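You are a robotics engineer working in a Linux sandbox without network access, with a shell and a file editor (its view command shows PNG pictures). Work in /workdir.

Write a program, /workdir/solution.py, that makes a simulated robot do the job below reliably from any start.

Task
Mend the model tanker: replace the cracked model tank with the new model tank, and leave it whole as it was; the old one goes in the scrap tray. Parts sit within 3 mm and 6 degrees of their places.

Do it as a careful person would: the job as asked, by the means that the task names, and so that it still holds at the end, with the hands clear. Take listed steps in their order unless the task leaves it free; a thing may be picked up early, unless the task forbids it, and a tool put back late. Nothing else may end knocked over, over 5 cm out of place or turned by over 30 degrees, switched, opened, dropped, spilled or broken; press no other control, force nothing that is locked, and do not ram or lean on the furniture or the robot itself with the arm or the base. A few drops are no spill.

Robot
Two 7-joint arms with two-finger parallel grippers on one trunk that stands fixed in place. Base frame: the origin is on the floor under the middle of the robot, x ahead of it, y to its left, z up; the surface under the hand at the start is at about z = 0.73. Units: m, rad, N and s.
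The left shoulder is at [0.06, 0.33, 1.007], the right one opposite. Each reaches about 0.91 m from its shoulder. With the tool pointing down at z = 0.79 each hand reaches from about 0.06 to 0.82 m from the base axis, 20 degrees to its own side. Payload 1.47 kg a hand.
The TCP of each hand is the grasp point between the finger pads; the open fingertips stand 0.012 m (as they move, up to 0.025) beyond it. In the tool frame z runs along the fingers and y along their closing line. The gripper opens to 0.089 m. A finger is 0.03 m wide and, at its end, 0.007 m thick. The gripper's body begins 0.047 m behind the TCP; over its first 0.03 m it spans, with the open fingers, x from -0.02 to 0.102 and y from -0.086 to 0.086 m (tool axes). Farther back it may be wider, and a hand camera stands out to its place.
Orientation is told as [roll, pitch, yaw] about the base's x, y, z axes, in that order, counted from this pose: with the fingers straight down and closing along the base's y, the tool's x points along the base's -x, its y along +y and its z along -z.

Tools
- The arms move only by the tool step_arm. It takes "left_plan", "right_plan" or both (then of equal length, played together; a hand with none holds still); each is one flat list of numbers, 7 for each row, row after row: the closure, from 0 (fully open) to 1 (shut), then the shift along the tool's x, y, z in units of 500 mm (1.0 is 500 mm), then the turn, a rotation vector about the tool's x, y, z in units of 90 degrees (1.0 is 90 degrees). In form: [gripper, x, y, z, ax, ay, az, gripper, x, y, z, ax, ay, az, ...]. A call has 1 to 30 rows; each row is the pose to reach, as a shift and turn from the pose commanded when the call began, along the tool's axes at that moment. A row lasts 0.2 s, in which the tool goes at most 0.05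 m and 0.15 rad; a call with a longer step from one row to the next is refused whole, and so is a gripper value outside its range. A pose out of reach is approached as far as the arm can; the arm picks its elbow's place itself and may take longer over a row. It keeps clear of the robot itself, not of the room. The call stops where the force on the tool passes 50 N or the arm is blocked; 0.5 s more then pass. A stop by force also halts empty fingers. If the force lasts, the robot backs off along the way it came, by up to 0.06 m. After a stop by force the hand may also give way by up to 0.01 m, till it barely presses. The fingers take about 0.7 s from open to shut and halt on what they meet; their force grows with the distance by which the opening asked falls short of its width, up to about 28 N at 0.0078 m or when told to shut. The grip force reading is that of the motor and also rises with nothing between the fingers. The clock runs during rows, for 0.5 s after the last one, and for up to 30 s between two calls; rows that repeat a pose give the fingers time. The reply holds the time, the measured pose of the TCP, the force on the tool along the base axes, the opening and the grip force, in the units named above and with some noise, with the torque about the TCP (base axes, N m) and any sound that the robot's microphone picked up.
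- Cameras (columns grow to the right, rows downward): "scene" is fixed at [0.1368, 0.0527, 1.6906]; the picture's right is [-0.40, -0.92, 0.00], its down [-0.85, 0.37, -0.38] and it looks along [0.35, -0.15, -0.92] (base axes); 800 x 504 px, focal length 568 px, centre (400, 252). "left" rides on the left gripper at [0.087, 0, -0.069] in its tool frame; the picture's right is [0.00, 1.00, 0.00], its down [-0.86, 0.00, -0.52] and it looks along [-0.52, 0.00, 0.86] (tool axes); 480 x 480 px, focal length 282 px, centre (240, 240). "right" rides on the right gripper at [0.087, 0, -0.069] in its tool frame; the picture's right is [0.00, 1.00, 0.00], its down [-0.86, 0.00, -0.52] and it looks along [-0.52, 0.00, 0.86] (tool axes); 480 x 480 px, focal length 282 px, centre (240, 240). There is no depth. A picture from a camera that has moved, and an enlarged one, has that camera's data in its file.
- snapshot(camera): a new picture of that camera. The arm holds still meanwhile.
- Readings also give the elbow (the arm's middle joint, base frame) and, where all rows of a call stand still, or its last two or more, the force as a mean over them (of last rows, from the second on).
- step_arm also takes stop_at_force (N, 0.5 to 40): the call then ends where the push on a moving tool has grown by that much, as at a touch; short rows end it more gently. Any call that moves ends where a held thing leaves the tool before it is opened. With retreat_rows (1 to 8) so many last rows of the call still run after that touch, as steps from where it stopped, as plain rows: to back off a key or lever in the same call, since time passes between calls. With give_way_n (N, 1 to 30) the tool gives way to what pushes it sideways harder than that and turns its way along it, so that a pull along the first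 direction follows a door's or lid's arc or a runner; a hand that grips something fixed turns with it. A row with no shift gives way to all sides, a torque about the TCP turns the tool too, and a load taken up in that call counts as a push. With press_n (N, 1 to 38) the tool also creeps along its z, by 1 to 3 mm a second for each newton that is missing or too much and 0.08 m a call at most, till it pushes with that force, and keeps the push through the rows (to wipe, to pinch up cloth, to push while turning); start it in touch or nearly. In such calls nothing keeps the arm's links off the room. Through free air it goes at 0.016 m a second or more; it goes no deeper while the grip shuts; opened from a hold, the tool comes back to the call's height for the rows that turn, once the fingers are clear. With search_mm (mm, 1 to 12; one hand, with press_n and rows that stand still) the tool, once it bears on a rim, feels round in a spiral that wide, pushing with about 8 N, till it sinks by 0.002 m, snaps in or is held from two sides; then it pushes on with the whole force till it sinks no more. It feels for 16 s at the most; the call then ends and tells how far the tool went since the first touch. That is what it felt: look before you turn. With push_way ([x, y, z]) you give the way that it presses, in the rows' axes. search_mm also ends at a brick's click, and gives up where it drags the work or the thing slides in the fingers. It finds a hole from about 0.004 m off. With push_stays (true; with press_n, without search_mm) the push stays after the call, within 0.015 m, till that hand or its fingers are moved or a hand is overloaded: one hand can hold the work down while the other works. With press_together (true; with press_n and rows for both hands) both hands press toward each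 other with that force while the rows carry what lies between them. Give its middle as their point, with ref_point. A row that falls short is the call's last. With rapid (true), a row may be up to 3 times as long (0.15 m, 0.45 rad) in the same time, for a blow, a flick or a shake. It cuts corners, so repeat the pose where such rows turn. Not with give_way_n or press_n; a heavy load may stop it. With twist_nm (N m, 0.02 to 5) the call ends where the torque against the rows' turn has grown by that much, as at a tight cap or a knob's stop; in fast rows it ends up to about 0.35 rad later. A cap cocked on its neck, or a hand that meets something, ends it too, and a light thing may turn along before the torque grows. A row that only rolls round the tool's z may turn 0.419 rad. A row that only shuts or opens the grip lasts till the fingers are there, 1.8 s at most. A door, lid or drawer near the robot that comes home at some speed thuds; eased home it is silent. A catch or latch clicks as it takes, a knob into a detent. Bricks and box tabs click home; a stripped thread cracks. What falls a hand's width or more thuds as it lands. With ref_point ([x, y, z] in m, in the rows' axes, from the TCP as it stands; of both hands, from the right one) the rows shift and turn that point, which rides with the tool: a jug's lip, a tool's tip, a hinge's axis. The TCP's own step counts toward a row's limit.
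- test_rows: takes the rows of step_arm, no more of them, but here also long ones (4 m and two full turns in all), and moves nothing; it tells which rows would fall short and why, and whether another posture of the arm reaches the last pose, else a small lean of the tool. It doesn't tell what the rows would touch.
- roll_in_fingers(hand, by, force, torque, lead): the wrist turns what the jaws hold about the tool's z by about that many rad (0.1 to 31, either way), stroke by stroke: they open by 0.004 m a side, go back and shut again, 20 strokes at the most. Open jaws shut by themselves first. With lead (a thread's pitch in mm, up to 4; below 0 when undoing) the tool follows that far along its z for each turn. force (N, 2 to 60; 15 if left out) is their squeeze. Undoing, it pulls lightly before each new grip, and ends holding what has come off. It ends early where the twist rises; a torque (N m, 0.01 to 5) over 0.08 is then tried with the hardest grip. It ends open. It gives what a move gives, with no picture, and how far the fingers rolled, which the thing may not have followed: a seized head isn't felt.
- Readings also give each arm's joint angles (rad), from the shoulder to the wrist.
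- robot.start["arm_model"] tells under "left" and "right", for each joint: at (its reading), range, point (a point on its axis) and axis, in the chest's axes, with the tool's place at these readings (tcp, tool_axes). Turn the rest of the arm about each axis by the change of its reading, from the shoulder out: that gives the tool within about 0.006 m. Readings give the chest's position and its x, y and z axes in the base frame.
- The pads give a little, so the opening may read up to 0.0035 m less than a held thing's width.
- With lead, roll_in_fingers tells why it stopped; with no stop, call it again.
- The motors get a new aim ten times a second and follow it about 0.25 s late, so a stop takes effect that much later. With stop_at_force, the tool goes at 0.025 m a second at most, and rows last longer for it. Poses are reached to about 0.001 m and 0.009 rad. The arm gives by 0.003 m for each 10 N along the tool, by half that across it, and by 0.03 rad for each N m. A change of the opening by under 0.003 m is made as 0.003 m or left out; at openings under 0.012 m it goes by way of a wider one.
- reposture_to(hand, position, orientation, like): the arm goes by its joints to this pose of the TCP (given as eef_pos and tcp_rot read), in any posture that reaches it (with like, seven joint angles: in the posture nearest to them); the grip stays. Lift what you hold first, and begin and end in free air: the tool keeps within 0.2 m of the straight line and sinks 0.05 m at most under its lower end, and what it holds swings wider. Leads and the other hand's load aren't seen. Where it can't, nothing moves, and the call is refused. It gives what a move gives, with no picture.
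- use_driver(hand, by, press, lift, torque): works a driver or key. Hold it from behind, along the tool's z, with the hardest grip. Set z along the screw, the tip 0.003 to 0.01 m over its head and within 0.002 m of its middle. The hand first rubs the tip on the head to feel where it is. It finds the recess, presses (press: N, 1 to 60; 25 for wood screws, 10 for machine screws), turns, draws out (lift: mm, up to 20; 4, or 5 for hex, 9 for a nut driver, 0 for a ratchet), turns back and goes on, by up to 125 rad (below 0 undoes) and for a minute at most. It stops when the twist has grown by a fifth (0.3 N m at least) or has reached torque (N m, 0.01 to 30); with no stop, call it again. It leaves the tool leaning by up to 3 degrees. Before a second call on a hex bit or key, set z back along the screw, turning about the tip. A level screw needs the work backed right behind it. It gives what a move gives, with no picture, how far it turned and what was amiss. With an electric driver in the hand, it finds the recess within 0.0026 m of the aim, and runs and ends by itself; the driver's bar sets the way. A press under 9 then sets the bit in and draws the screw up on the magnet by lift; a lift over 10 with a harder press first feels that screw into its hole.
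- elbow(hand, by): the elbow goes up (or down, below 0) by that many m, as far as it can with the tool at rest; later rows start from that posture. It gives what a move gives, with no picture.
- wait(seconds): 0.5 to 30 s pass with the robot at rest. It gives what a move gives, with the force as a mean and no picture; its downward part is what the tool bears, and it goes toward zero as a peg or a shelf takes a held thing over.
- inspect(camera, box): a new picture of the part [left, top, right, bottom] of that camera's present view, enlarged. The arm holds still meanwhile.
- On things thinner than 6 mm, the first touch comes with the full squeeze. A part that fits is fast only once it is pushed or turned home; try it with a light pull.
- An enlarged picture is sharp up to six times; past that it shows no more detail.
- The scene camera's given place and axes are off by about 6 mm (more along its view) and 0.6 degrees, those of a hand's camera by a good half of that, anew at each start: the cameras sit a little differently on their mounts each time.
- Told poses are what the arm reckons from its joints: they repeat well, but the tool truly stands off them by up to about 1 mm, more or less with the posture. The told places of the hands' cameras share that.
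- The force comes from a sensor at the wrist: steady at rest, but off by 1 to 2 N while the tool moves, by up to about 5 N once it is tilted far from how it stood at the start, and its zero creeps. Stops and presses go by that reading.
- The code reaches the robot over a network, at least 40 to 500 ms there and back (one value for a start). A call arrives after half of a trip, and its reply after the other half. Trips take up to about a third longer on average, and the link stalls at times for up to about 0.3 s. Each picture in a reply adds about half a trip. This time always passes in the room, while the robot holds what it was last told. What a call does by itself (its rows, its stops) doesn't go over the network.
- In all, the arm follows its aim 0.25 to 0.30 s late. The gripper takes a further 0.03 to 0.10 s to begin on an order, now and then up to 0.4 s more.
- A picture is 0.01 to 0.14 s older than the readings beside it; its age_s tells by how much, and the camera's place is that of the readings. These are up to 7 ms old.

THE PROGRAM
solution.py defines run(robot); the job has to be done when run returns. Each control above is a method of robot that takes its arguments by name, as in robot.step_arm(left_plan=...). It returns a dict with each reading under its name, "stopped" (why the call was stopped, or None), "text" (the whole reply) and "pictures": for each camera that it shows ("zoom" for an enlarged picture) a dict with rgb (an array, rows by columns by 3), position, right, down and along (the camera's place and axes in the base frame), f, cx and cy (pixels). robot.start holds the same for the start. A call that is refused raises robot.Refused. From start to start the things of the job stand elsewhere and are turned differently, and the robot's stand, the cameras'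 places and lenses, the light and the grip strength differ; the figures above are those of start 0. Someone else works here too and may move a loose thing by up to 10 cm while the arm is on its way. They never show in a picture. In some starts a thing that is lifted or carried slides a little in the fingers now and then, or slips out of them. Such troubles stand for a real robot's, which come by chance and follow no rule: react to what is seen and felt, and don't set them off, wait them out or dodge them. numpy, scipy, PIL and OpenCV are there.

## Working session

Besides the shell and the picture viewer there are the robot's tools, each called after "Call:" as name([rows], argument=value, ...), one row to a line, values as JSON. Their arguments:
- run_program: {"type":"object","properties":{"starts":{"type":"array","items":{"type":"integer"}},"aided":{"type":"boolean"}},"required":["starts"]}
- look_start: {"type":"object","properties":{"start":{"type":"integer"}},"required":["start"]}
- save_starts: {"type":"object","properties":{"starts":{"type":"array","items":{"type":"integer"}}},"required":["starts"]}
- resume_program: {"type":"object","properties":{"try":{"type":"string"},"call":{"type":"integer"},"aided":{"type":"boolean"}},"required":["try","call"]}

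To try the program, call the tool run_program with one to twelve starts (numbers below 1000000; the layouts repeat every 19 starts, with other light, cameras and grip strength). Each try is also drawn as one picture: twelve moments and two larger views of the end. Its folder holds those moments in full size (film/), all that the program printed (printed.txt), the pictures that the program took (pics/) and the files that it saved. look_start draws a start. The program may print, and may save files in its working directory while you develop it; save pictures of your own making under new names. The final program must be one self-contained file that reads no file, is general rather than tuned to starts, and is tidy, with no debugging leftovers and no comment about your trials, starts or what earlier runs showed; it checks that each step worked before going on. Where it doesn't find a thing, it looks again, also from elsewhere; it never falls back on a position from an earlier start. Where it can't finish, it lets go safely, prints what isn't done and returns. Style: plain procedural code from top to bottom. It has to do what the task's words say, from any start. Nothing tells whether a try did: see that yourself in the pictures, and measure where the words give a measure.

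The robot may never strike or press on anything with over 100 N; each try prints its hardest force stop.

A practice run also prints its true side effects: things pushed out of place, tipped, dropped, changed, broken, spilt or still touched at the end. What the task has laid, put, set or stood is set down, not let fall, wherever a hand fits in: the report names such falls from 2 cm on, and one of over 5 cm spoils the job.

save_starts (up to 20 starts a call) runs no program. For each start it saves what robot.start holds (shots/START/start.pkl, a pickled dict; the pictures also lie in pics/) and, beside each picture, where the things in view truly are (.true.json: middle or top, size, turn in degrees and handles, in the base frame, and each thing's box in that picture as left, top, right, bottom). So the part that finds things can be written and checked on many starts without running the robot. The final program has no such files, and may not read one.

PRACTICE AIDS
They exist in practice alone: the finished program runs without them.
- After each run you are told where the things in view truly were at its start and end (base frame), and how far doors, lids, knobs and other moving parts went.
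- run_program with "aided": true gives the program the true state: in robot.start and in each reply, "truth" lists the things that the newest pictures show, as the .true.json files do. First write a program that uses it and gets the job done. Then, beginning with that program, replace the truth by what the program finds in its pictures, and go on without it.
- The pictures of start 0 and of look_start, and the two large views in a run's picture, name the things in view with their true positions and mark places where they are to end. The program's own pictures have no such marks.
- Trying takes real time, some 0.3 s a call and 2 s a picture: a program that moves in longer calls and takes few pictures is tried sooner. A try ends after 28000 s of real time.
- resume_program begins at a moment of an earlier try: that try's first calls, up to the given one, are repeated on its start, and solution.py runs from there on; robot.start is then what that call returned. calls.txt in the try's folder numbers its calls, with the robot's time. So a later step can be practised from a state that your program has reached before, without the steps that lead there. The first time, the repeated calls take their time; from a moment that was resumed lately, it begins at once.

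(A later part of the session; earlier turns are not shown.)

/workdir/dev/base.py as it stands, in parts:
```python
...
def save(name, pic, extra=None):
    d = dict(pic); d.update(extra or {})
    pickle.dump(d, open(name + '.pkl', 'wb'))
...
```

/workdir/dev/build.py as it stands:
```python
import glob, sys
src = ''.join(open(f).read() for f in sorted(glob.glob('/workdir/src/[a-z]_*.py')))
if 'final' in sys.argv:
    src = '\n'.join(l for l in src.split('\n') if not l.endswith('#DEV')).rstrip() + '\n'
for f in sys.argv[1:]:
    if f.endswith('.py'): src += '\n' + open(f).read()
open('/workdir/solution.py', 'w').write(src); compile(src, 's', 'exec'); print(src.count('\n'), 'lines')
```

Call:
run_program(starts=[120,121,107,114,116,118], aided=true)

```text
start 120: the program ran to its end; ended at 527 s after 294 calls; force stops 0; side effects: none; picture: runs/050_start120/film.png
truly, at the start (base frame, m): model tanker chassis middle [0.694, 0.0, 0.79], turned -108.0 degrees; new model tank middle [0.722, 0.217, 0.766], turned -19.0 degrees; tanker ladder middle [0.688, -0.017, 0.842], turned -108.0 degrees; model tank strap middle [0.7, 0.017, 0.814], turned -108.0 degrees; model tank strap middle [0.677, -0.051, 0.814], turned -108.0 degrees; cracked model tank middle [0.688, -0.017, 0.81], turned -108.0 degrees; scrap tin top [0.638, -0.252, 0.743], turned -89.0 degrees; scrap tray middle [0.638, -0.252, 0.751], turned -89.0 degrees; tanker project board middle [0.644, 0.008, 0.739], turned -89.0 degrees
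truly, at the end (base frame, m): model tanker chassis middle [0.694, -0.001, 0.79], turned -108.0 degrees; new model tank middle [0.688, -0.018, 0.81], turned -108.0 degrees; tanker ladder middle [0.688, -0.017, 0.842], turned -108.0 degrees; model tank strap middle [0.699, 0.016, 0.814], turned -108.0 degrees; model tank strap middle [0.677, -0.052, 0.814], turned -108.0 degrees; cracked model tank middle [0.64, -0.25, 0.769], turned 91.0 degrees; scrap tin top [0.638, -0.252, 0.743], turned -89.0 degrees; scrap tray middle [0.638, -0.252, 0.751], turned -89.0 degrees; tanker project board middle [0.644, 0.008, 0.739], turned -89.0 degrees
The tanker is mended.

start 121: the program ran to its end; ended at 581 s after 281 calls; force stops 0; side effects: none; picture: runs/050_start121/film.png
truly, at the start (base frame, m): model tanker chassis middle [0.671, -0.053, 0.79], turned -91.0 degrees; new model tank middle [0.698, 0.194, 0.765], turned -16.0 degrees; tanker ladder middle [0.67, -0.071, 0.842], turned -91.0 degrees; model tank strap middle [0.671, -0.035, 0.814], turned -91.0 degrees; model tank strap middle [0.669, -0.107, 0.814], turned -91.0 degrees; cracked model tank middle [0.67, -0.071, 0.81], turned -91.0 degrees; scrap tin top [0.641, -0.348, 0.743], turned -88.0 degrees; scrap tray middle [0.641, -0.348, 0.751], turned -88.0 degrees; tanker project board middle [0.64, -0.087, 0.739], turned -88.0 degrees
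truly, at the end (base frame, m): model tanker chassis middle [0.669, -0.053, 0.79], turned -92.0 degrees; new model tank middle [0.669, -0.071, 0.81], turned -92.0 degrees; tanker ladder middle [0.669, -0.071, 0.842], turned -92.0 degrees; model tank strap middle [0.67, -0.035, 0.814], turned -92.0 degrees; model tank strap middle [0.668, -0.107, 0.814], turned -92.0 degrees; cracked model tank middle [0.642, -0.346, 0.769], turned 93.0 degrees; scrap tin top [0.641, -0.348, 0.743], turned -88.0 degrees; scrap tray middle [0.641, -0.348, 0.751], turned -88.0 degrees; tanker project board middle [0.64, -0.087, 0.739], turned -88.0 degrees
The tanker is mended.

start 107: the program ran to its end; ended at 483 s after 289 calls; force stops 0; side effects: none; picture: runs/050_start107/film.png
truly, at the start (base frame, m): model tanker chassis middle [0.714, -0.144, 0.79], turned -86.0 degrees; new model tank middle [0.741, 0.169, 0.766], turned -15.0 degrees; tanker ladder middle [0.716, -0.162, 0.842], turned -86.0 degrees; model tank strap middle [0.713, -0.126, 0.814], turned -86.0 degrees; model tank strap middle [0.719, -0.198, 0.814], turned -86.0 degrees; cracked model tank middle [0.716, -0.162, 0.81], turned -86.0 degrees; scrap tin top [0.692, -0.384, 0.743], turned -90.0 degrees; scrap tray middle [0.692, -0.384, 0.751], turned -90.0 degrees; tanker project board middle [0.702, -0.124, 0.739], turned -90.0 degrees
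truly, at the end (base frame, m): model tanker chassis middle [0.715, -0.144, 0.79], turned -86.0 degrees; new model tank middle [0.716, -0.161, 0.81], turned 94.0 degrees; tanker ladder middle [0.716, -0.161, 0.842], turned -86.0 degrees; model tank strap middle [0.713, -0.126, 0.814], turned -86.0 degrees; model tank strap middle [0.719, -0.198, 0.814], turned -86.0 degrees; cracked model tank middle [0.689, -0.386, 0.769], turned -90.0 degrees; scrap tin top [0.692, -0.384, 0.743], turned -90.0 degrees; scrap tray middle [0.692, -0.384, 0.751], turned -90.0 degrees; tanker project board middle [0.703, -0.124, 0.739], turned -90.0 degrees
The tanker is mended.

start 114: the program ran to its end; ended at 399 s after 234 calls; force stops 0; side effects: none; picture: runs/050_start114/film.png
truly, at the start (base frame, m): model tanker chassis middle [0.42, 0.02, 0.79], turned -87.0 degrees; new model tank middle [0.499, 0.227, 0.765], turned -35.0 degrees; tanker ladder middle [0.421, 0.002, 0.842], turned -87.0 degrees; model tank strap middle [0.419, 0.038, 0.814], turned -87.0 degrees; model tank strap middle [0.423, -0.034, 0.814], turned -87.0 degrees; cracked model tank middle [0.421, 0.002, 0.81], turned -87.0 degrees; scrap tin top [0.486, -0.278, 0.743], turned -91.0 degrees; scrap tray middle [0.486, -0.278, 0.751], turned -91.0 degrees; tanker project board middle [0.501, -0.019, 0.739], turned -91.0 degrees
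truly, at the end (base frame, m): model tanker chassis middle [0.42, 0.019, 0.79], turned -87.0 degrees; new model tank middle [0.42, 0.002, 0.81], turned -87.0 degrees; tanker ladder middle [0.42, 0.002, 0.842], turned -87.0 degrees; model tank strap middle [0.419, 0.037, 0.814], turned -87.0 degrees; model tank strap middle [0.423, -0.035, 0.814], turned -87.0 degrees; cracked model tank middle [0.483, -0.281, 0.769], turned -91.0 degrees; scrap tin top [0.486, -0.278, 0.743], turned -91.0 degrees; scrap tray middle [0.486, -0.278, 0.751], turned -91.0 degrees; tanker project board middle [0.501, -0.019, 0.739], turned -91.0 degrees; tanker leaflet middle [0.85, -0.056, 0.863], turned -91.0 degrees
The tanker is mended.

start 116: the program ran to its end; ended at 508 s after 293 calls; force stops 0; side effects: none; picture: runs/050_start116/film.png
truly, at the start (base frame, m): model tanker chassis middle [0.593, 0.032, 0.79], turned -91.0 degrees; new model tank middle [0.586, 0.315, 0.765], turned 75.0 degrees; tanker ladder middle [0.593, 0.014, 0.842], turned -91.0 degrees; model tank strap middle [0.594, 0.05, 0.814], turned -91.0 degrees; model tank strap middle [0.592, -0.022, 0.814], turned -91.0 degrees; cracked model tank middle [0.593, 0.014, 0.81], turned -91.0 degrees; scrap tin top [0.505, -0.23, 0.743], turned -91.0 degrees; tanker project board middle [0.519, 0.03, 0.739], turned -91.0 degrees; scrap tray middle [0.505, -0.23, 0.751], turned -91.0 degrees
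truly, at the end (base frame, m): model tanker chassis middle [0.594, 0.031, 0.79], turned -91.0 degrees; new model tank middle [0.594, 0.014, 0.81], turned -91.0 degrees; tanker ladder middle [0.594, 0.014, 0.842], turned -91.0 degrees; model tank strap middle [0.594, 0.049, 0.814], turned -91.0 degrees; model tank strap middle [0.593, -0.023, 0.814], turned -91.0 degrees; cracked model tank middle [0.503, -0.229, 0.769], turned 90.0 degrees; scrap tin top [0.505, -0.23, 0.743], turned -91.0 degrees; scrap tray middle [0.505, -0.23, 0.751], turned -91.0 degrees; tanker project board middle [0.519, 0.03, 0.739], turned -91.0 degrees; tanker leaflet middle [0.821, 0.048, 0.863], turned -86.0 degrees
The tanker is mended.

start 118: the program ran to its end; ended at 559 s after 260 calls; force stops 0; side effects: none; picture: runs/050_start118/film.png
truly, at the start (base frame, m): model tanker chassis middle [0.463, -0.028, 0.79], turned -96.0 degrees; new model tank middle [0.489, 0.172, 0.765], turned -20.0 degrees; tanker ladder middle [0.461, -0.046, 0.842], turned -96.0 degrees; model tank strap middle [0.465, -0.011, 0.814], turned -96.0 degrees; model tank strap middle [0.457, -0.082, 0.814], turned -96.0 degrees; cracked model tank middle [0.461, -0.046, 0.81], turned -96.0 degrees; scrap tin top [0.485, -0.316, 0.743], turned -93.0 degrees; tanker project board middle [0.508, -0.057, 0.739], turned -93.0 degrees; scrap tray middle [0.485, -0.316, 0.751], turned -93.0 degrees
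truly, at the end (base frame, m): model tanker chassis middle [0.462, -0.029, 0.79], turned -96.0 degrees; new model tank middle [0.46, -0.046, 0.81], turned -96.0 degrees; tanker ladder middle [0.46, -0.047, 0.842], turned -96.0 degrees; model tank strap middle [0.464, -0.011, 0.814], turned -96.0 degrees; model tank strap middle [0.456, -0.082, 0.814], turned -96.0 degrees; cracked model tank middle [0.488, -0.316, 0.769], turned 87.0 degrees; scrap tin top [0.485, -0.316, 0.743], turned -93.0 degrees; scrap tray middle [0.485, -0.316, 0.751], turned -93.0 degrees; tanker project board middle [0.508, -0.057, 0.739], turned -93.0 degrees; tanker leaflet middle [0.835, -0.045, 0.863], turned -98.0 degrees
The tanker is mended.
```

```bash
cd /workdir && dev/sum.sh 050 | grep -E "==|strap True|!!|END" | cut -c1-220; for r in 049 050; do echo $r $(cat runs/${r}_*/log.txt | grep -c " enter "); done; python dev/build.py final && awk 'length>120' solution.py | wc -l && grep -c "truth\|DEV" solution.py; diff dev/solution_final_24of24.py solution.py; md5sum solution.py
```

```text
== 050_start107
 210.6 front strap True R.0 p9:-0.1 R.0 d6.7 {chassis s0.48} d6.7 d7.0 {chassis s0.46} d7.2 d6.1 d7.2 d7.2 {chassis s0.48} d6.6 d1.3 <snap> P16.4 OK 0.0 -0.1 0.8 
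 358.2 rear strap True R.0 p9:-0.2 R.0 d6.4 d1.3 <snap> P19.2 OK 0.4 0.0 0.8 
 425.8 ladder True R.0 p9:-0.3 R.0 d-0.5 OK -0.9 0.3 0.8 {chassis s0.39} END
== 050_start114
 190.7 front strap True L.0 p9:-0.5 L.0 d5.7 d6.1 d5.6 d6.2 d0.4 <snap> P16.4 OK 0.1 0.3 -0.0 
 289.3 rear strap True R.0 p9:-0.1 R.0 d0.9 <snap> P11.5 OK 0.4 0.2 0.2 
 343.8 ladder True R.0 p9:-0.1 HOLD[-0.5, -0.0, -3.1, 0.0, 0.6, -0.1] R.0 d0.4 OK -1.0 -0.5 0.6 {chassis s0.48} END
== 050_start116
 234.0 front strap True L.0 p9:-0.3 L.0 d5.8 d5.5 d5.0 d5.9 d4.9 d5.8 d5.3 d5.8 d0.1 <snap> P21.0 OK 0.0 0.0 -0.3 
 394.2 rear strap True R.0 p9:-0.3 HOLD[0.1, -0.1, -3.6, 0.0, 0.4, -0.0] R.0 d0.6 <snap> P21.3 OK 0.1 -0.4 0.2 
 454.7 ladder True R.0 p9:-0.4 R.0 d0.8 OK -0.1 0.3 0.2 END
== 050_start118
 234.7 front strap True L.0 p9:-0.3 L.0 d5.8 d5.8 d5.8 d5.8 d0.1 <snap> P19.6 OK 0.0 0.0 -0.4 
 368.4 rear strap True L.0 p9:0.1 L.0 d4.6 d4.3 d5.3 d-0.4 <snap> P12.0 OK -0.5 -0.2 -0.4 
 482.2 ladder True L.0 p9:-0.4 L.0 d-0.5 OK 0.3 0.0 0.4 END
== 050_start120
 207.0 front strap True R.2 p9:-0.1 R.2 d6.3 d6.7 d6.1 d5.9 d4.7 d6.6 d6.9 d6.9 d0.4 <snap> P17.2 OK 0.3 0.0 -0.0 
 374.9 rear strap True R.0 p9:0.5 R.0 d6.3 d5.7 d7.1 d1.4 <snap> P25.5 OK 0.1 -0.1 1.3 
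 469.7 ladder True R.2 p9:0.3 R.2 d0.2 OK -0.6 -0.5 0.6 END
== 050_start121
 270.7 front strap True R.2 p9:0.0 R.2 HOLD[-0.1, -0.0, -5.0, -0.0, 0.5, 0.0] d6.2 d5.2 d5.4 d6.4 d1.0 <snap> P21.8 OK 0.1 -0.1 0.4 
 400.3 rear strap True R.0 p9:0.3 R.0 d6.7 d0.5 <snap> P16.2 OK 0.4 -0.1 0.3 
 479.6 ladder True R.0 p9:0.2 R.0 d0.4 OK -0.3 -0.5 -0.2 {chassis s0.44} END
049 85
050 68
1745 lines
0
0
1332a1333,1341
> def is_still_home(job, part):
>     """Whether a part sits where it was put on the chassis. What seems amiss from afar is looked at from nearby."""
>     if is_home(part, 5, 0.1):
>         return True
>     views = look_around(job, where(part)[:2, 3])
>     rest(job, views[0].arm)
>     return all(locate(job, thing, views, []) for thing in (job.chassis, part)) and is_home(part, 5, 0.1)
> 
> 
1364c1373
<             part.placed = is_home(part, 5, 0.1)
---
>             part.placed = is_still_home(job, part)
1569a1579
>     Side steps count from the first measurement, since a tank that is nudged draws later ones along.
1590a1601,1602
>     if any(side_step):
>         put_on(chassis, None, believed)
70b64a848e46d69c083be614e74defed  solution.py
```

Call:
run_program(starts=[200,201,202,203,204,205,206,207,208,209,210,211], aided=false)

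```text
start 200: the program ran to its end; ended at 562 s after 279 calls; force stops 0; side effects: none; picture: runs/051_start200/film.png
truly, at the start (base frame, m): model tanker chassis middle [0.527, 0.009, 0.79], turned -89.0 degrees; new model tank middle [0.458, 0.228, 0.765], turned -53.0 degrees; tanker ladder middle [0.527, -0.009, 0.842], turned -89.0 degrees; model tank strap middle [0.527, 0.027, 0.814], turned -89.0 degrees; model tank strap middle [0.528, -0.045, 0.814], turned -89.0 degrees; cracked model tank middle [0.527, -0.009, 0.81], turned -89.0 degrees; scrap tin top [0.452, -0.233, 0.743], turned -91.0 degrees; scrap tray middle [0.452, -0.233, 0.751], turned -91.0 degrees; tanker project board middle [0.467, 0.027, 0.739], turned -91.0 degrees; tanker leaflet middle [0.787, 0.117, 0.863], turned -87.0 degrees
truly, at the end (base frame, m): model tanker chassis middle [0.527, 0.008, 0.79], turned -90.0 degrees; new model tank middle [0.527, -0.01, 0.81], turned -90.0 degrees; tanker ladder middle [0.528, -0.01, 0.842], turned -90.0 degrees; model tank strap middle [0.527, 0.026, 0.814], turned -90.0 degrees; model tank strap middle [0.527, -0.046, 0.814], turned -90.0 degrees; cracked model tank middle [0.453, -0.233, 0.769], turned 89.0 degrees; scrap tray middle [0.452, -0.233, 0.751], turned -91.0 degrees
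The tanker is mended.

start 201: the program ran to its end; ended at 454 s after 224 calls; force stops 0; side effects: none; picture: runs/051_start201/film.png
truly, at the start (base frame, m): model tanker chassis middle [0.61, 0.025, 0.79], turned -100.0 degrees; new model tank middle [0.534, 0.32, 0.765], turned -115.0 degrees; tanker ladder middle [0.607, 0.008, 0.842], turned -100.0 degrees; model tank strap middle [0.613, 0.043, 0.814], turned -100.0 degrees; model tank strap middle [0.6, -0.028, 0.814], turned -100.0 degrees; cracked model tank middle [0.607, 0.008, 0.81], turned -100.0 degrees; scrap tin top [0.563, -0.246, 0.743], turned -88.0 degrees; scrap tray middle [0.563, -0.246, 0.751], turned -88.0 degrees; tanker project board middle [0.563, 0.014, 0.739], turned -88.0 degrees
truly, at the end (base frame, m): model tanker chassis middle [0.61, 0.026, 0.79], turned -100.0 degrees; new model tank middle [0.607, 0.008, 0.81], turned -100.0 degrees; tanker ladder middle [0.607, 0.007, 0.842], turned -100.0 degrees; model tank strap middle [0.613, 0.044, 0.814], turned -100.0 degrees; model tank strap middle [0.6, -0.027, 0.814], turned -100.0 degrees; cracked model tank middle [0.56, -0.247, 0.769], turned -88.0 degrees; scrap tin top [0.563, -0.246, 0.743], turned -88.0 degrees; scrap tray middle [0.563, -0.246, 0.751], turned -88.0 degrees; tanker project board middle [0.564, 0.014, 0.739], turned -88.0 degrees
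The tanker is mended.

start 202: the program ran to its end; ended at 471 s after 221 calls; force stops 0; side effects: none; picture: runs/051_start202/film.png
truly, at the start (base frame, m): model tanker chassis middle [0.715, -0.144, 0.79], turned -86.0 degrees; new model tank middle [0.741, 0.169, 0.766], turned -15.0 degrees; tanker ladder middle [0.716, -0.161, 0.842], turned -86.0 degrees; model tank strap middle [0.713, -0.126, 0.814], turned -86.0 degrees; model tank strap middle [0.719, -0.197, 0.814], turned -86.0 degrees; cracked model tank middle [0.716, -0.161, 0.81], turned -86.0 degrees; scrap tin top [0.692, -0.384, 0.743], turned -90.0 degrees; scrap tray middle [0.692, -0.384, 0.751], turned -90.0 degrees
truly, at the end (base frame, m): model tanker chassis middle [0.714, -0.144, 0.79], turned -86.0 degrees; new model tank middle [0.716, -0.162, 0.81], turned 94.0 degrees; tanker ladder middle [0.716, -0.161, 0.842], turned -86.0 degrees; model tank strap middle [0.713, -0.126, 0.814], turned -86.0 degrees; model tank strap middle [0.718, -0.198, 0.814], turned -86.0 degrees; cracked model tank middle [0.69, -0.384, 0.769], turned -90.0 degrees; scrap tin top [0.692, -0.384, 0.743], turned -90.0 degrees; scrap tray middle [0.692, -0.384, 0.751], turned -90.0 degrees; tanker project board middle [0.703, -0.124, 0.739], turned -90.0 degrees
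The tanker is mended.

start 203: the program ran to its end; ended at 415 s after 210 calls; force stops 0; side effects: none; picture: runs/051_start203/film.png
truly, at the start (base frame, m): model tanker chassis middle [0.542, -0.014, 0.79], turned -91.0 degrees; new model tank middle [0.52, 0.2, 0.765], turned 61.0 degrees; tanker ladder middle [0.542, -0.032, 0.842], turned -91.0 degrees; model tank strap middle [0.542, 0.004, 0.814], turned -91.0 degrees; model tank strap middle [0.542, -0.068, 0.814], turned -91.0 degrees; cracked model tank middle [0.542, -0.032, 0.81], turned -91.0 degrees; scrap tin top [0.51, -0.303, 0.743], turned -92.0 degrees; scrap tray middle [0.51, -0.303, 0.751], turned -92.0 degrees; tanker project board middle [0.53, -0.044, 0.739], turned -92.0 degrees
truly, at the end (base frame, m): model tanker chassis middle [0.541, -0.013, 0.79], turned -90.0 degrees; new model tank middle [0.542, -0.031, 0.81], turned -90.0 degrees; tanker ladder middle [0.542, -0.031, 0.842], turned -90.0 degrees; model tank strap middle [0.542, 0.005, 0.814], turned -90.0 degrees; model tank strap middle [0.541, -0.067, 0.814], turned -91.0 degrees; cracked model tank middle [0.511, -0.301, 0.769], turned 88.0 degrees; scrap tin top [0.51, -0.303, 0.743], turned -92.0 degrees; scrap tray middle [0.51, -0.303, 0.751], turned -92.0 degrees; tanker leaflet middle [0.836, 0.134, 0.863], turned -95.0 degrees; tanker project board middle [0.53, -0.044, 0.739], turned -92.0 degrees
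The tanker is mended.

start 204: the program ran to its end; ended at 456 s after 236 calls; force stops 0; side effects: none; picture: runs/051_start204/film.png
truly, at the start (base frame, m): model tanker chassis middle [0.621, -0.015, 0.79], turned -70.0 degrees; new model tank middle [0.623, 0.244, 0.765], turned -147.0 degrees; tanker ladder middle [0.627, -0.032, 0.842], turned -70.0 degrees; model tank strap middle [0.615, 0.001, 0.814], turned -70.0 degrees; model tank strap middle [0.64, -0.066, 0.814], turned -70.0 degrees; cracked model tank middle [0.627, -0.032, 0.81], turned -70.0 degrees; scrap tin top [0.551, -0.262, 0.743], turned -94.0 degrees; scrap tray middle [0.551, -0.262, 0.751], turned -94.0 degrees; tanker project board middle [0.577, -0.003, 0.739], turned -94.0 degrees
truly, at the end (base frame, m): model tanker chassis middle [0.62, -0.014, 0.79], turned -70.0 degrees; new model tank middle [0.626, -0.031, 0.81], turned 110.0 degrees; tanker ladder middle [0.626, -0.031, 0.842], turned -70.0 degrees; model tank strap middle [0.613, 0.002, 0.814], turned -70.0 degrees; model tank strap middle [0.638, -0.065, 0.814], turned -70.0 degrees; cracked model tank middle [0.55, -0.261, 0.769], turned 86.0 degrees; scrap tray middle [0.551, -0.262, 0.751], turned -94.0 degrees; tanker project board middle [0.577, -0.003, 0.739], turned -94.0 degrees
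The tanker is mended.

start 205: the program ran to its end; ended at 450 s after 220 calls; force stops 0; side effects: none; picture: runs/051_start205/film.png
truly, at the start (base frame, m): model tanker chassis middle [0.594, 0.001, 0.79], turned -103.0 degrees; new model tank middle [0.546, 0.243, 0.765], turned -108.0 degrees; tanker ladder middle [0.589, -0.016, 0.842], turned -103.0 degrees; model tank strap middle [0.598, 0.019, 0.814], turned -103.0 degrees; model tank strap middle [0.581, -0.051, 0.814], turned -103.0 degrees; cracked model tank middle [0.589, -0.016, 0.81], turned -103.0 degrees; scrap tin top [0.558, -0.281, 0.743], turned -89.0 degrees; tanker project board middle [0.565, -0.021, 0.739], turned -89.0 degrees; scrap tray middle [0.558, -0.281, 0.751], turned -89.0 degrees
truly, at the end (base frame, m): model tanker chassis middle [0.594, 0.002, 0.79], turned -103.0 degrees; new model tank middle [0.59, -0.015, 0.81], turned -103.0 degrees; tanker ladder middle [0.59, -0.015, 0.842], turned -103.0 degrees; model tank strap middle [0.598, 0.02, 0.814], turned -103.0 degrees; model tank strap middle [0.581, -0.051, 0.814], turned -103.0 degrees; cracked model tank middle [0.556, -0.282, 0.769], turned -89.0 degrees; scrap tin top [0.558, -0.281, 0.743], turned -89.0 degrees; scrap tray middle [0.558, -0.281, 0.751], turned -89.0 degrees; tanker project board middle [0.565, -0.021, 0.739], turned -89.0 degrees
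The tanker is mended.

start 206: the program ran to its end; ended at 364 s after 205 calls; force stops 0; side effects: none; picture: runs/051_start206/film.png
truly, at the start (base frame, m): model tanker chassis middle [0.491, -0.029, 0.79], turned -72.0 degrees; new model tank middle [0.513, 0.266, 0.765], turned 133.0 degrees; tanker ladder middle [0.497, -0.046, 0.842], turned -72.0 degrees; model tank strap middle [0.486, -0.011, 0.814], turned -72.0 degrees; model tank strap middle [0.508, -0.08, 0.814], turned -72.0 degrees; cracked model tank middle [0.497, -0.046, 0.81], turned -72.0 degrees; scrap tin top [0.507, -0.307, 0.743], turned -89.0 degrees; scrap tray middle [0.507, -0.307, 0.751], turned -89.0 degrees; tanker project board middle [0.511, -0.047, 0.739], turned -89.0 degrees
truly, at the end (base frame, m): model tanker chassis middle [0.491, -0.028, 0.79], turned -72.0 degrees; new model tank middle [0.497, -0.045, 0.81], turned -72.0 degrees; tanker ladder middle [0.497, -0.045, 0.842], turned -72.0 degrees; model tank strap middle [0.486, -0.011, 0.814], turned -72.0 degrees; model tank strap middle [0.508, -0.079, 0.814], turned -72.0 degrees; cracked model tank middle [0.506, -0.309, 0.769], turned -88.0 degrees; scrap tin top [0.507, -0.307, 0.743], turned -89.0 degrees; scrap tray middle [0.507, -0.307, 0.751], turned -89.0 degrees; tanker project board middle [0.511, -0.047, 0.739], turned -89.0 degrees; tanker leaflet middle [0.849, -0.139, 0.863], turned -93.0 degrees
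The tanker is mended.

start 207: the program ran to its end; ended at 645 s after 301 calls; force stops 0; side effects: none; picture: runs/051_start207/film.png
truly, at the start (base frame, m): model tanker chassis middle [0.661, -0.024, 0.79], turned -74.0 degrees; new model tank middle [0.693, 0.217, 0.765], turned 155.0 degrees; tanker ladder middle [0.666, -0.041, 0.842], turned -74.0 degrees; model tank strap middle [0.656, -0.007, 0.814], turned -74.0 degrees; model tank strap middle [0.676, -0.076, 0.814], turned -74.0 degrees; cracked model tank middle [0.666, -0.041, 0.81], turned -74.0 degrees; scrap tin top [0.682, -0.262, 0.743], turned -84.0 degrees; scrap tray middle [0.682, -0.262, 0.751], turned -84.0 degrees; tanker project board middle [0.664, -0.002, 0.739], turned -84.0 degrees
truly, at the end (base frame, m): model tanker chassis middle [0.661, -0.025, 0.79], turned -74.0 degrees; new model tank middle [0.666, -0.042, 0.81], turned -74.0 degrees; tanker ladder middle [0.665, -0.042, 0.842], turned -74.0 degrees; model tank strap middle [0.656, -0.007, 0.814], turned -74.0 degrees; model tank strap middle [0.676, -0.077, 0.814], turned -74.0 degrees; cracked model tank middle [0.682, -0.262, 0.769], turned 97.0 degrees; scrap tin top [0.682, -0.262, 0.743], turned -84.0 degrees; scrap tray middle [0.682, -0.262, 0.751], turned -84.0 degrees; tanker project board middle [0.664, -0.002, 0.739], turned -84.0 degrees
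Trouble: the fingers met something above the new tank
Trouble: the front strap slipped out of the fingers
The tanker is mended.

start 208: the program ran to its end; ended at 480 s after 243 calls; force stops 0; side effects: none; picture: runs/051_start208/film.png
truly, at the start (base frame, m): model tanker chassis middle [0.59, -0.049, 0.79], turned -85.0 degrees; new model tank middle [0.492, 0.242, 0.765], turned 22.0 degrees; tanker ladder middle [0.591, -0.067, 0.842], turned -85.0 degrees; model tank strap middle [0.588, -0.031, 0.814], turned -85.0 degrees; model tank strap middle [0.594, -0.102, 0.814], turned -85.0 degrees; cracked model tank middle [0.591, -0.067, 0.81], turned -85.0 degrees; scrap tin top [0.512, -0.35, 0.743], turned -87.0 degrees; tanker project board middle [0.508, -0.089, 0.739], turned -87.0 degrees; scrap tray middle [0.512, -0.35, 0.751], turned -87.0 degrees
truly, at the end (base frame, m): model tanker chassis middle [0.59, -0.05, 0.79], turned -85.0 degrees; new model tank middle [0.592, -0.068, 0.81], turned -85.0 degrees; tanker ladder middle [0.592, -0.068, 0.842], turned -85.0 degrees; model tank strap middle [0.589, -0.032, 0.814], turned -85.0 degrees; model tank strap middle [0.595, -0.104, 0.814], turned -85.0 degrees; cracked model tank middle [0.514, -0.348, 0.769], turned 93.0 degrees; scrap tin top [0.512, -0.35, 0.743], turned -87.0 degrees; scrap tray middle [0.512, -0.35, 0.751], turned -87.0 degrees; tanker project board middle [0.508, -0.089, 0.739], turned -87.0 degrees; tanker leaflet middle [0.821, -0.057, 0.863], turned -86.0 degrees
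The tanker is mended.

start 209: the program ran to its end; ended at 390 s after 210 calls; force stops 0; side effects: none; picture: runs/051_start209/film.png
truly, at the start (base frame, m): model tanker chassis middle [0.42, 0.02, 0.79], turned -87.0 degrees; new model tank middle [0.499, 0.227, 0.765], turned -35.0 degrees; tanker ladder middle [0.421, 0.002, 0.842], turned -87.0 degrees; model tank strap middle [0.419, 0.038, 0.814], turned -87.0 degrees; model tank strap middle [0.423, -0.034, 0.814], turned -87.0 degrees; cracked model tank middle [0.421, 0.002, 0.81], turned -87.0 degrees; scrap tin top [0.486, -0.278, 0.743], turned -91.0 degrees; tanker project board middle [0.501, -0.019, 0.739], turned -91.0 degrees; scrap tray middle [0.486, -0.278, 0.751], turned -91.0 degrees
truly, at the end (base frame, m): model tanker chassis middle [0.419, 0.021, 0.79], turned -87.0 degrees; new model tank middle [0.421, 0.003, 0.81], turned 93.0 degrees; tanker ladder middle [0.421, 0.003, 0.842], turned -86.0 degrees; model tank strap middle [0.418, 0.039, 0.814], turned -86.0 degrees; model tank strap middle [0.423, -0.033, 0.814], turned -87.0 degrees; cracked model tank middle [0.483, -0.277, 0.769], turned 89.0 degrees; scrap tin top [0.486, -0.278, 0.743], turned -91.0 degrees; scrap tray middle [0.486, -0.278, 0.751], turned -91.0 degrees; tanker project board middle [0.501, -0.019, 0.739], turned -91.0 degrees; tanker leaflet middle [0.85, -0.056, 0.863], turned -91.0 degrees
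The tanker is mended.

start 210: the program ran to its end; ended at 417 s after 220 calls; force stops 0; side effects: none; picture: runs/051_start210/film.png
truly, at the start (base frame, m): model tanker chassis middle [0.66, -0.056, 0.79], turned -91.0 degrees; new model tank middle [0.652, 0.235, 0.765], turned -124.0 degrees; tanker ladder middle [0.66, -0.074, 0.842], turned -91.0 degrees; model tank strap middle [0.66, -0.038, 0.814], turned -91.0 degrees; model tank strap middle [0.659, -0.11, 0.814], turned -91.0 degrees; cracked model tank middle [0.66, -0.074, 0.81], turned -91.0 degrees; scrap tin top [0.562, -0.328, 0.743], turned -91.0 degrees; scrap tray middle [0.562, -0.328, 0.751], turned -91.0 degrees; tanker project board middle [0.575, -0.068, 0.739], turned -91.0 degrees
truly, at the end (base frame, m): model tanker chassis middle [0.66, -0.056, 0.79], turned -91.0 degrees; new model tank middle [0.66, -0.074, 0.81], turned -91.0 degrees; tanker ladder middle [0.66, -0.074, 0.842], turned -91.0 degrees; model tank strap middle [0.66, -0.038, 0.814], turned -91.0 degrees; model tank strap middle [0.659, -0.11, 0.814], turned -91.0 degrees; cracked model tank middle [0.558, -0.326, 0.769], turned 90.0 degrees; scrap tin top [0.561, -0.328, 0.743], turned -91.0 degrees; scrap tray middle [0.561, -0.328, 0.751], turned -91.0 degrees; tanker project board middle [0.575, -0.068, 0.739], turned -91.0 degrees; tanker leaflet middle [0.894, 0.02, 0.863], turned -81.0 degrees
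The tanker is mended.

start 211: the program ran to its end; ended at 419 s after 241 calls; force stops 0; side effects: none; picture: runs/051_start211/film.png
truly, at the start (base frame, m): model tanker chassis middle [0.593, 0.032, 0.79], turned -91.0 degrees; new model tank middle [0.586, 0.315, 0.765], turned 75.0 degrees; tanker ladder middle [0.593, 0.014, 0.842], turned -91.0 degrees; model tank strap middle [0.594, 0.05, 0.814], turned -91.0 degrees; model tank strap middle [0.592, -0.022, 0.814], turned -91.0 degrees; cracked model tank middle [0.593, 0.014, 0.81], turned -91.0 degrees; scrap tin top [0.505, -0.23, 0.743], turned -91.0 degrees; scrap tray middle [0.505, -0.23, 0.751], turned -91.0 degrees; tanker project board middle [0.519, 0.03, 0.739], turned -91.0 degrees
truly, at the end (base frame, m): model tanker chassis middle [0.594, 0.032, 0.79], turned -91.0 degrees; new model tank middle [0.594, 0.014, 0.81], turned -91.0 degrees; tanker ladder middle [0.594, 0.014, 0.842], turned -91.0 degrees; model tank strap middle [0.594, 0.05, 0.814], turned -91.0 degrees; model tank strap middle [0.593, -0.022, 0.814], turned -91.0 degrees; cracked model tank middle [0.504, -0.229, 0.769], turned 89.0 degrees; scrap tray middle [0.505, -0.23, 0.751], turned -91.0 degrees
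The tanker is mended.
```

View /workdir/runs/051_start207/film.png

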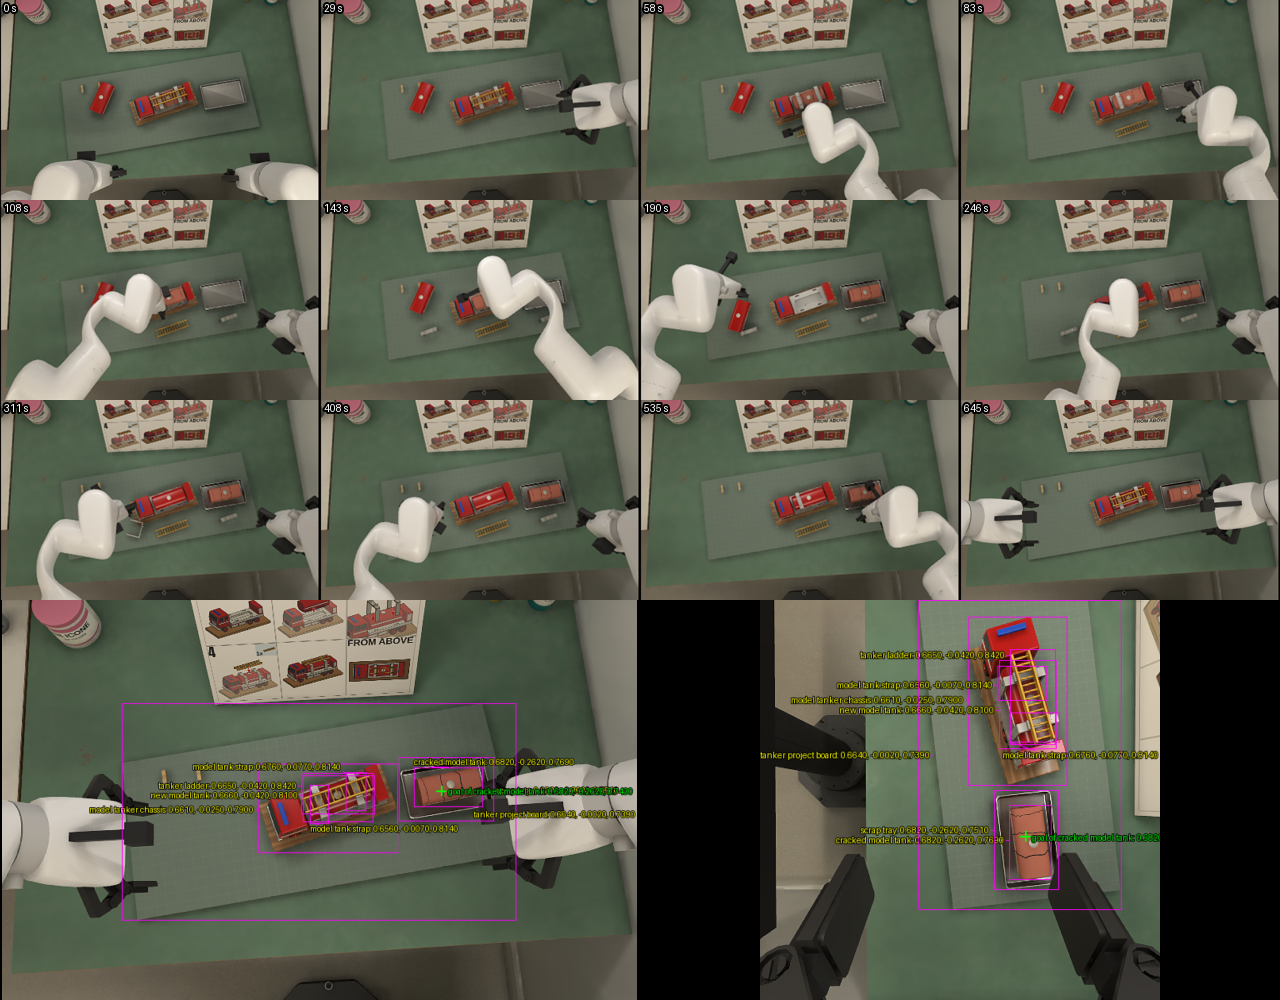

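Call:
run_program(starts=[212,213,214,215,216,217,218], aided=false)

```text
start 212: the program ran to its end; ended at 393 s after 221 calls; force stops 0; side effects: none; picture: runs/052_start212/film.png
truly, at the start (base frame, m): model tanker chassis middle [0.458, 0.048, 0.79], turned -100.0 degrees; new model tank middle [0.6, 0.155, 0.765], turned 47.0 degrees; tanker ladder middle [0.455, 0.03, 0.842], turned -100.0 degrees; model tank strap middle [0.461, 0.066, 0.814], turned -100.0 degrees; model tank strap middle [0.449, -0.005, 0.814], turned -100.0 degrees; cracked model tank middle [0.455, 0.03, 0.81], turned -100.0 degrees; scrap tin top [0.588, -0.032, 0.743], turned 97.0 degrees; scrap tray middle [0.588, -0.032, 0.751], turned 97.0 degrees; tanker project board middle [0.51, 0.067, 0.739], turned -97.0 degrees
truly, at the end (base frame, m): model tanker chassis middle [0.457, 0.049, 0.79], turned -100.0 degrees; new model tank middle [0.455, 0.031, 0.81], turned 81.0 degrees; tanker ladder middle [0.454, 0.031, 0.842], turned -99.0 degrees; model tank strap middle [0.46, 0.067, 0.814], turned -99.0 degrees; model tank strap middle [0.448, -0.004, 0.814], turned -100.0 degrees; cracked model tank middle [0.586, -0.031, 0.769], turned 97.0 degrees; scrap tin top [0.588, -0.032, 0.743], turned 97.0 degrees; scrap tray middle [0.588, -0.032, 0.751], turned 97.0 degrees; tanker project board middle [0.51, 0.067, 0.739], turned -97.0 degrees; tanker leaflet middle [0.842, 0.144, 0.863], turned -87.0 degrees
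The tanker is mended.

start 213: the program ran to its end; ended at 368 s after 203 calls; force stops 0; side effects: none; picture: runs/052_start213/film.png
truly, at the start (base frame, m): model tanker chassis middle [0.463, -0.028, 0.79], turned -96.0 degrees; new model tank middle [0.489, 0.172, 0.765], turned -20.0 degrees; tanker ladder middle [0.461, -0.046, 0.842], turned -96.0 degrees; model tank strap middle [0.465, -0.011, 0.814], turned -96.0 degrees; model tank strap middle [0.457, -0.082, 0.814], turned -96.0 degrees; cracked model tank middle [0.461, -0.046, 0.81], turned -96.0 degrees; scrap tin top [0.485, -0.316, 0.743], turned -93.0 degrees; tanker project board middle [0.508, -0.057, 0.739], turned -93.0 degrees; scrap tray middle [0.485, -0.316, 0.751], turned -93.0 degrees
truly, at the end (base frame, m): model tanker chassis middle [0.463, -0.029, 0.79], turned -96.0 degrees; new model tank middle [0.462, -0.047, 0.81], turned -96.0 degrees; tanker ladder middle [0.461, -0.046, 0.842], turned -96.0 degrees; model tank strap middle [0.465, -0.011, 0.814], turned -96.0 degrees; model tank strap middle [0.457, -0.082, 0.814], turned -96.0 degrees; cracked model tank middle [0.483, -0.318, 0.769], turned -92.0 degrees; scrap tin top [0.485, -0.316, 0.743], turned -93.0 degrees; scrap tray middle [0.485, -0.316, 0.751], turned -93.0 degrees; tanker project board middle [0.508, -0.057, 0.739], turned -93.0 degrees; tanker leaflet middle [0.835, -0.045, 0.863], turned -98.0 degrees
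The tanker is mended.

start 214: the program ran to its end; ended at 411 s after 206 calls; force stops 0; side effects: none; picture: runs/052_start214/film.png
truly, at the start (base frame, m): model tanker chassis middle [0.477, 0.152, 0.79], turned -92.0 degrees; new model tank middle [0.58, -0.039, 0.765], turned 164.0 degrees; tanker ladder middle [0.476, 0.134, 0.842], turned -92.0 degrees; model tank strap middle [0.477, 0.17, 0.814], turned -92.0 degrees; model tank strap middle [0.475, 0.098, 0.814], turned -92.0 degrees; cracked model tank middle [0.476, 0.134, 0.81], turned -92.0 degrees; scrap tin top [0.535, -0.249, 0.743], turned -92.0 degrees; tanker project board middle [0.555, 0.011, 0.739], turned -92.0 degrees; scrap tray middle [0.535, -0.249, 0.751], turned -92.0 degrees
truly, at the end (base frame, m): model tanker chassis middle [0.477, 0.151, 0.79], turned -92.0 degrees; new model tank middle [0.477, 0.133, 0.81], turned -92.0 degrees; tanker ladder middle [0.477, 0.133, 0.842], turned -92.0 degrees; model tank strap middle [0.478, 0.169, 0.814], turned -92.0 degrees; model tank strap middle [0.475, 0.097, 0.814], turned -92.0 degrees; cracked model tank middle [0.534, -0.246, 0.769], turned -92.0 degrees; scrap tray middle [0.535, -0.249, 0.751], turned -92.0 degrees; tanker project board middle [0.555, 0.011, 0.739], turned -92.0 degrees; tanker leaflet middle [0.892, 0.109, 0.863], turned -75.0 degrees
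The tanker is mended.

start 215: the program ran to its end; ended at 498 s after 254 calls; force stops 0; side effects: none; picture: runs/052_start215/film.png
truly, at the start (base frame, m): model tanker chassis middle [0.694, 0.0, 0.79], turned -108.0 degrees; new model tank middle [0.722, 0.216, 0.766], turned -19.0 degrees; tanker ladder middle [0.688, -0.017, 0.842], turned -108.0 degrees; model tank strap middle [0.7, 0.017, 0.814], turned -108.0 degrees; model tank strap middle [0.677, -0.052, 0.814], turned -108.0 degrees; cracked model tank middle [0.688, -0.017, 0.81], turned -108.0 degrees; scrap tin top [0.638, -0.253, 0.743], turned -89.0 degrees
truly, at the end (base frame, m): model tanker chassis middle [0.692, -0.001, 0.79], turned -108.0 degrees; new model tank middle [0.687, -0.018, 0.81], turned -108.0 degrees; tanker ladder middle [0.687, -0.017, 0.842], turned -108.0 degrees; model tank strap middle [0.698, 0.016, 0.814], turned -109.0 degrees; model tank strap middle [0.675, -0.052, 0.814], turned -108.0 degrees; cracked model tank middle [0.639, -0.25, 0.769], turned 91.0 degrees; scrap tin top [0.638, -0.253, 0.743], turned -89.0 degrees; scrap tray middle [0.638, -0.253, 0.751], turned -89.0 degrees; tanker project board middle [0.644, 0.007, 0.739], turned -89.0 degrees
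The tanker is mended.

start 216: the program ran to its end; ended at 416 s after 226 calls; force stops 0; side effects: none; picture: runs/052_start216/film.png
truly, at the start (base frame, m): model tanker chassis middle [0.671, -0.053, 0.79], turned -91.0 degrees; new model tank middle [0.698, 0.194, 0.765], turned -16.0 degrees; tanker ladder middle [0.67, -0.071, 0.842], turned -91.0 degrees; model tank strap middle [0.671, -0.035, 0.814], turned -91.0 degrees; model tank strap middle [0.669, -0.107, 0.814], turned -91.0 degrees; cracked model tank middle [0.67, -0.071, 0.81], turned -91.0 degrees; scrap tin top [0.641, -0.348, 0.743], turned -88.0 degrees; tanker project board middle [0.64, -0.088, 0.739], turned -88.0 degrees
truly, at the end (base frame, m): model tanker chassis middle [0.671, -0.053, 0.79], turned -91.0 degrees; new model tank middle [0.671, -0.071, 0.81], turned -91.0 degrees; tanker ladder middle [0.67, -0.071, 0.842], turned -91.0 degrees; model tank strap middle [0.671, -0.035, 0.814], turned -91.0 degrees; model tank strap middle [0.67, -0.107, 0.814], turned -91.0 degrees; cracked model tank middle [0.641, -0.346, 0.769], turned 93.0 degrees; scrap tin top [0.641, -0.348, 0.743], turned -88.0 degrees; scrap tray middle [0.641, -0.348, 0.751], turned -88.0 degrees; tanker project board middle [0.64, -0.088, 0.739], turned -88.0 degrees
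The tanker is mended.

start 217: the program ran to its end; ended at 393 s after 218 calls; force stops 0; side effects: none; picture: runs/052_start217/film.png
truly, at the start (base frame, m): model tanker chassis middle [0.526, -0.15, 0.79], turned -102.0 degrees; new model tank middle [0.578, 0.125, 0.765], turned -148.0 degrees; tanker ladder middle [0.522, -0.168, 0.842], turned -102.0 degrees; model tank strap middle [0.53, -0.133, 0.814], turned -102.0 degrees; model tank strap middle [0.514, -0.203, 0.814], turned -102.0 degrees; cracked model tank middle [0.522, -0.168, 0.81], turned -102.0 degrees; scrap tin top [0.563, -0.402, 0.743], turned -87.0 degrees; tanker project board middle [0.559, -0.142, 0.739], turned -87.0 degrees; scrap tray middle [0.563, -0.402, 0.751], turned -87.0 degrees
truly, at the end (base frame, m): model tanker chassis middle [0.525, -0.15, 0.79], turned -103.0 degrees; new model tank middle [0.522, -0.168, 0.81], turned 77.0 degrees; tanker ladder middle [0.522, -0.167, 0.842], turned -103.0 degrees; model tank strap middle [0.529, -0.133, 0.814], turned -103.0 degrees; model tank strap middle [0.514, -0.203, 0.814], turned -103.0 degrees; cracked model tank middle [0.561, -0.403, 0.769], turned -87.0 degrees; scrap tin top [0.563, -0.402, 0.743], turned -87.0 degrees; scrap tray middle [0.563, -0.402, 0.751], turned -87.0 degrees; tanker project board middle [0.559, -0.142, 0.739], turned -87.0 degrees
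The tanker is mended.

start 218: the program ran to its end; ended at 439 s after 228 calls; force stops 0; side effects: none; picture: runs/052_start218/film.png
truly, at the start (base frame, m): model tanker chassis middle [0.506, -0.042, 0.79], turned -99.0 degrees; new model tank middle [0.498, 0.213, 0.765], turned -118.0 degrees; tanker ladder middle [0.503, -0.06, 0.842], turned -99.0 degrees; model tank strap middle [0.509, -0.024, 0.814], turned -99.0 degrees; model tank strap middle [0.497, -0.095, 0.814], turned -99.0 degrees; cracked model tank middle [0.503, -0.06, 0.81], turned -99.0 degrees; scrap tin top [0.534, -0.292, 0.743], turned -86.0 degrees; scrap tray middle [0.534, -0.292, 0.751], turned -86.0 degrees; tanker project board middle [0.524, -0.032, 0.739], turned -86.0 degrees
truly, at the end (base frame, m): model tanker chassis middle [0.506, -0.042, 0.79], turned -99.0 degrees; new model tank middle [0.503, -0.06, 0.81], turned -99.0 degrees; tanker ladder middle [0.503, -0.059, 0.842], turned -99.0 degrees; model tank strap middle [0.508, -0.024, 0.814], turned -99.0 degrees; model tank strap middle [0.497, -0.095, 0.814], turned -99.0 degrees; cracked model tank middle [0.536, -0.292, 0.769], turned 95.0 degrees; scrap tin top [0.534, -0.292, 0.743], turned -86.0 degrees; scrap tray middle [0.534, -0.292, 0.751], turned -86.0 degrees; tanker project board middle [0.525, -0.032, 0.739], turned -86.0 degrees; tanker leaflet middle [0.837, -0.043, 0.863], turned -90.0 degrees
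The tanker is mended.
```

```bash
cd /workdir && for d in runs/051_* runs/052_*; do cmp -s solution.py $d/solution.py && s=same || s=DIFFERENT; echo "$d $s $(tr '\n' '|' < $d/printed.txt)"; done; python - <<'E'
from PIL import Image, ImageDraw
import glob
W=340
ds=sorted(glob.glob('runs/05[12]_start2*'))
out=Image.new('RGB',(5*W,4*W))
for i,d in enumerate(ds):
    im=Image.open(sorted(glob.glob(d+'/film/*.png'))[-1]).convert('RGB')
    s=min(im.size)
    im=im.crop(((im.size[0]-s)//2,0,(im.size[0]+s)//2,s)).resize((W,W),Image.LANCZOS)
    ImageDraw.Draw(im).text((4,4),d[-3:],fill='yellow')
    out.paste(im,((i%5)*W,(i//5)*W))
out.save('dev/ends_final.png')
E
awk '{print $4}' runs/051_start200/calls.txt | sort | uniq -c; grep -v step_arm runs/051_start200/calls.txt | awk '{printf "%s:%s:%s ", $1,$2,substr($4,1,4)} END{print ""}'
```

```text
runs/051_start200 same The tanker is mended.|
runs/051_start201 same The tanker is mended.|
runs/051_start202 same The tanker is mended.|
runs/051_start203 same The tanker is mended.|
runs/051_start204 same The tanker is mended.|
runs/051_start205 same The tanker is mended.|
runs/051_start206 same The tanker is mended.|
runs/051_start207 same Trouble: the fingers met something above the new tank|Trouble: the front strap slipped out of the fingers|The tanker is mended.|
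runs/051_start208 same The tanker is mended.|
runs/051_start209 same The tanker is mended.|
runs/051_start210 same The tanker is mended.|
runs/051_start211 same The tanker is mended.|
runs/052_start212 same The tanker is mended.|
runs/052_start213 same The tanker is mended.|
runs/052_start214 same The tanker is mended.|
runs/052_start215 same The tanker is mended.|
runs/052_start216 same The tanker is mended.|
runs/052_start217 same The tanker is mended.|
runs/052_start218 same The tanker is mended.|
      4 inspect
     14 reposture_to
     49 snapshot
    212 step_arm
1:3.6:repo 3:8.2:snap 4:8.6:insp 5:9.1:insp 6:14.1:repo 8:19.8:snap 9:20.3:insp 10:20.7:insp 11:21.3:snap 12:21.8:snap 13:31.5:repo 16:39.3:snap 18:41.7:snap 24:51.7:snap 26:57.7:snap 31:69.8:snap 33:76.2:repo 35:79.3:snap 57:120.0:repo 59:121.9:snap 61:127.9:snap 66:137.8:snap 68:141.8:repo 70:146.7:snap 93:188.1:repo 95:190.0:snap 98:199.3:snap 103:209.5:snap 105:214.4:repo 107:219.4:snap 113:230.8:snap 116:239.8:snap 121:249.9:snap 123:254.4:repo 125:259.2:snap 131:270.6:snap 133:275.8:snap 137:282.6:snap 145:296.5:snap 147:302.5:repo 149:306.4:snap 155:317.2:snap 158:326.3:snap 162:334.1:snap 170:348.5:snap 178:363.8:snap 199:398.5:snap 201:403.1:repo 203:405.6:snap 209:415.8:snap 211:421.7:snap 215:429.0:snap 236:464.3:snap 239:473.4:snap 245:483.5:snap 247:489.6:snap 251:498.2:snap 259:512.4:snap 261:517.1:repo 266:529.9:snap 267:530.4:snap 268:536.4:repo 271:544.4:snap 273:548.3:snap 275:552.4:snap 277:556.1:snap 279:561.8:repo 
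```

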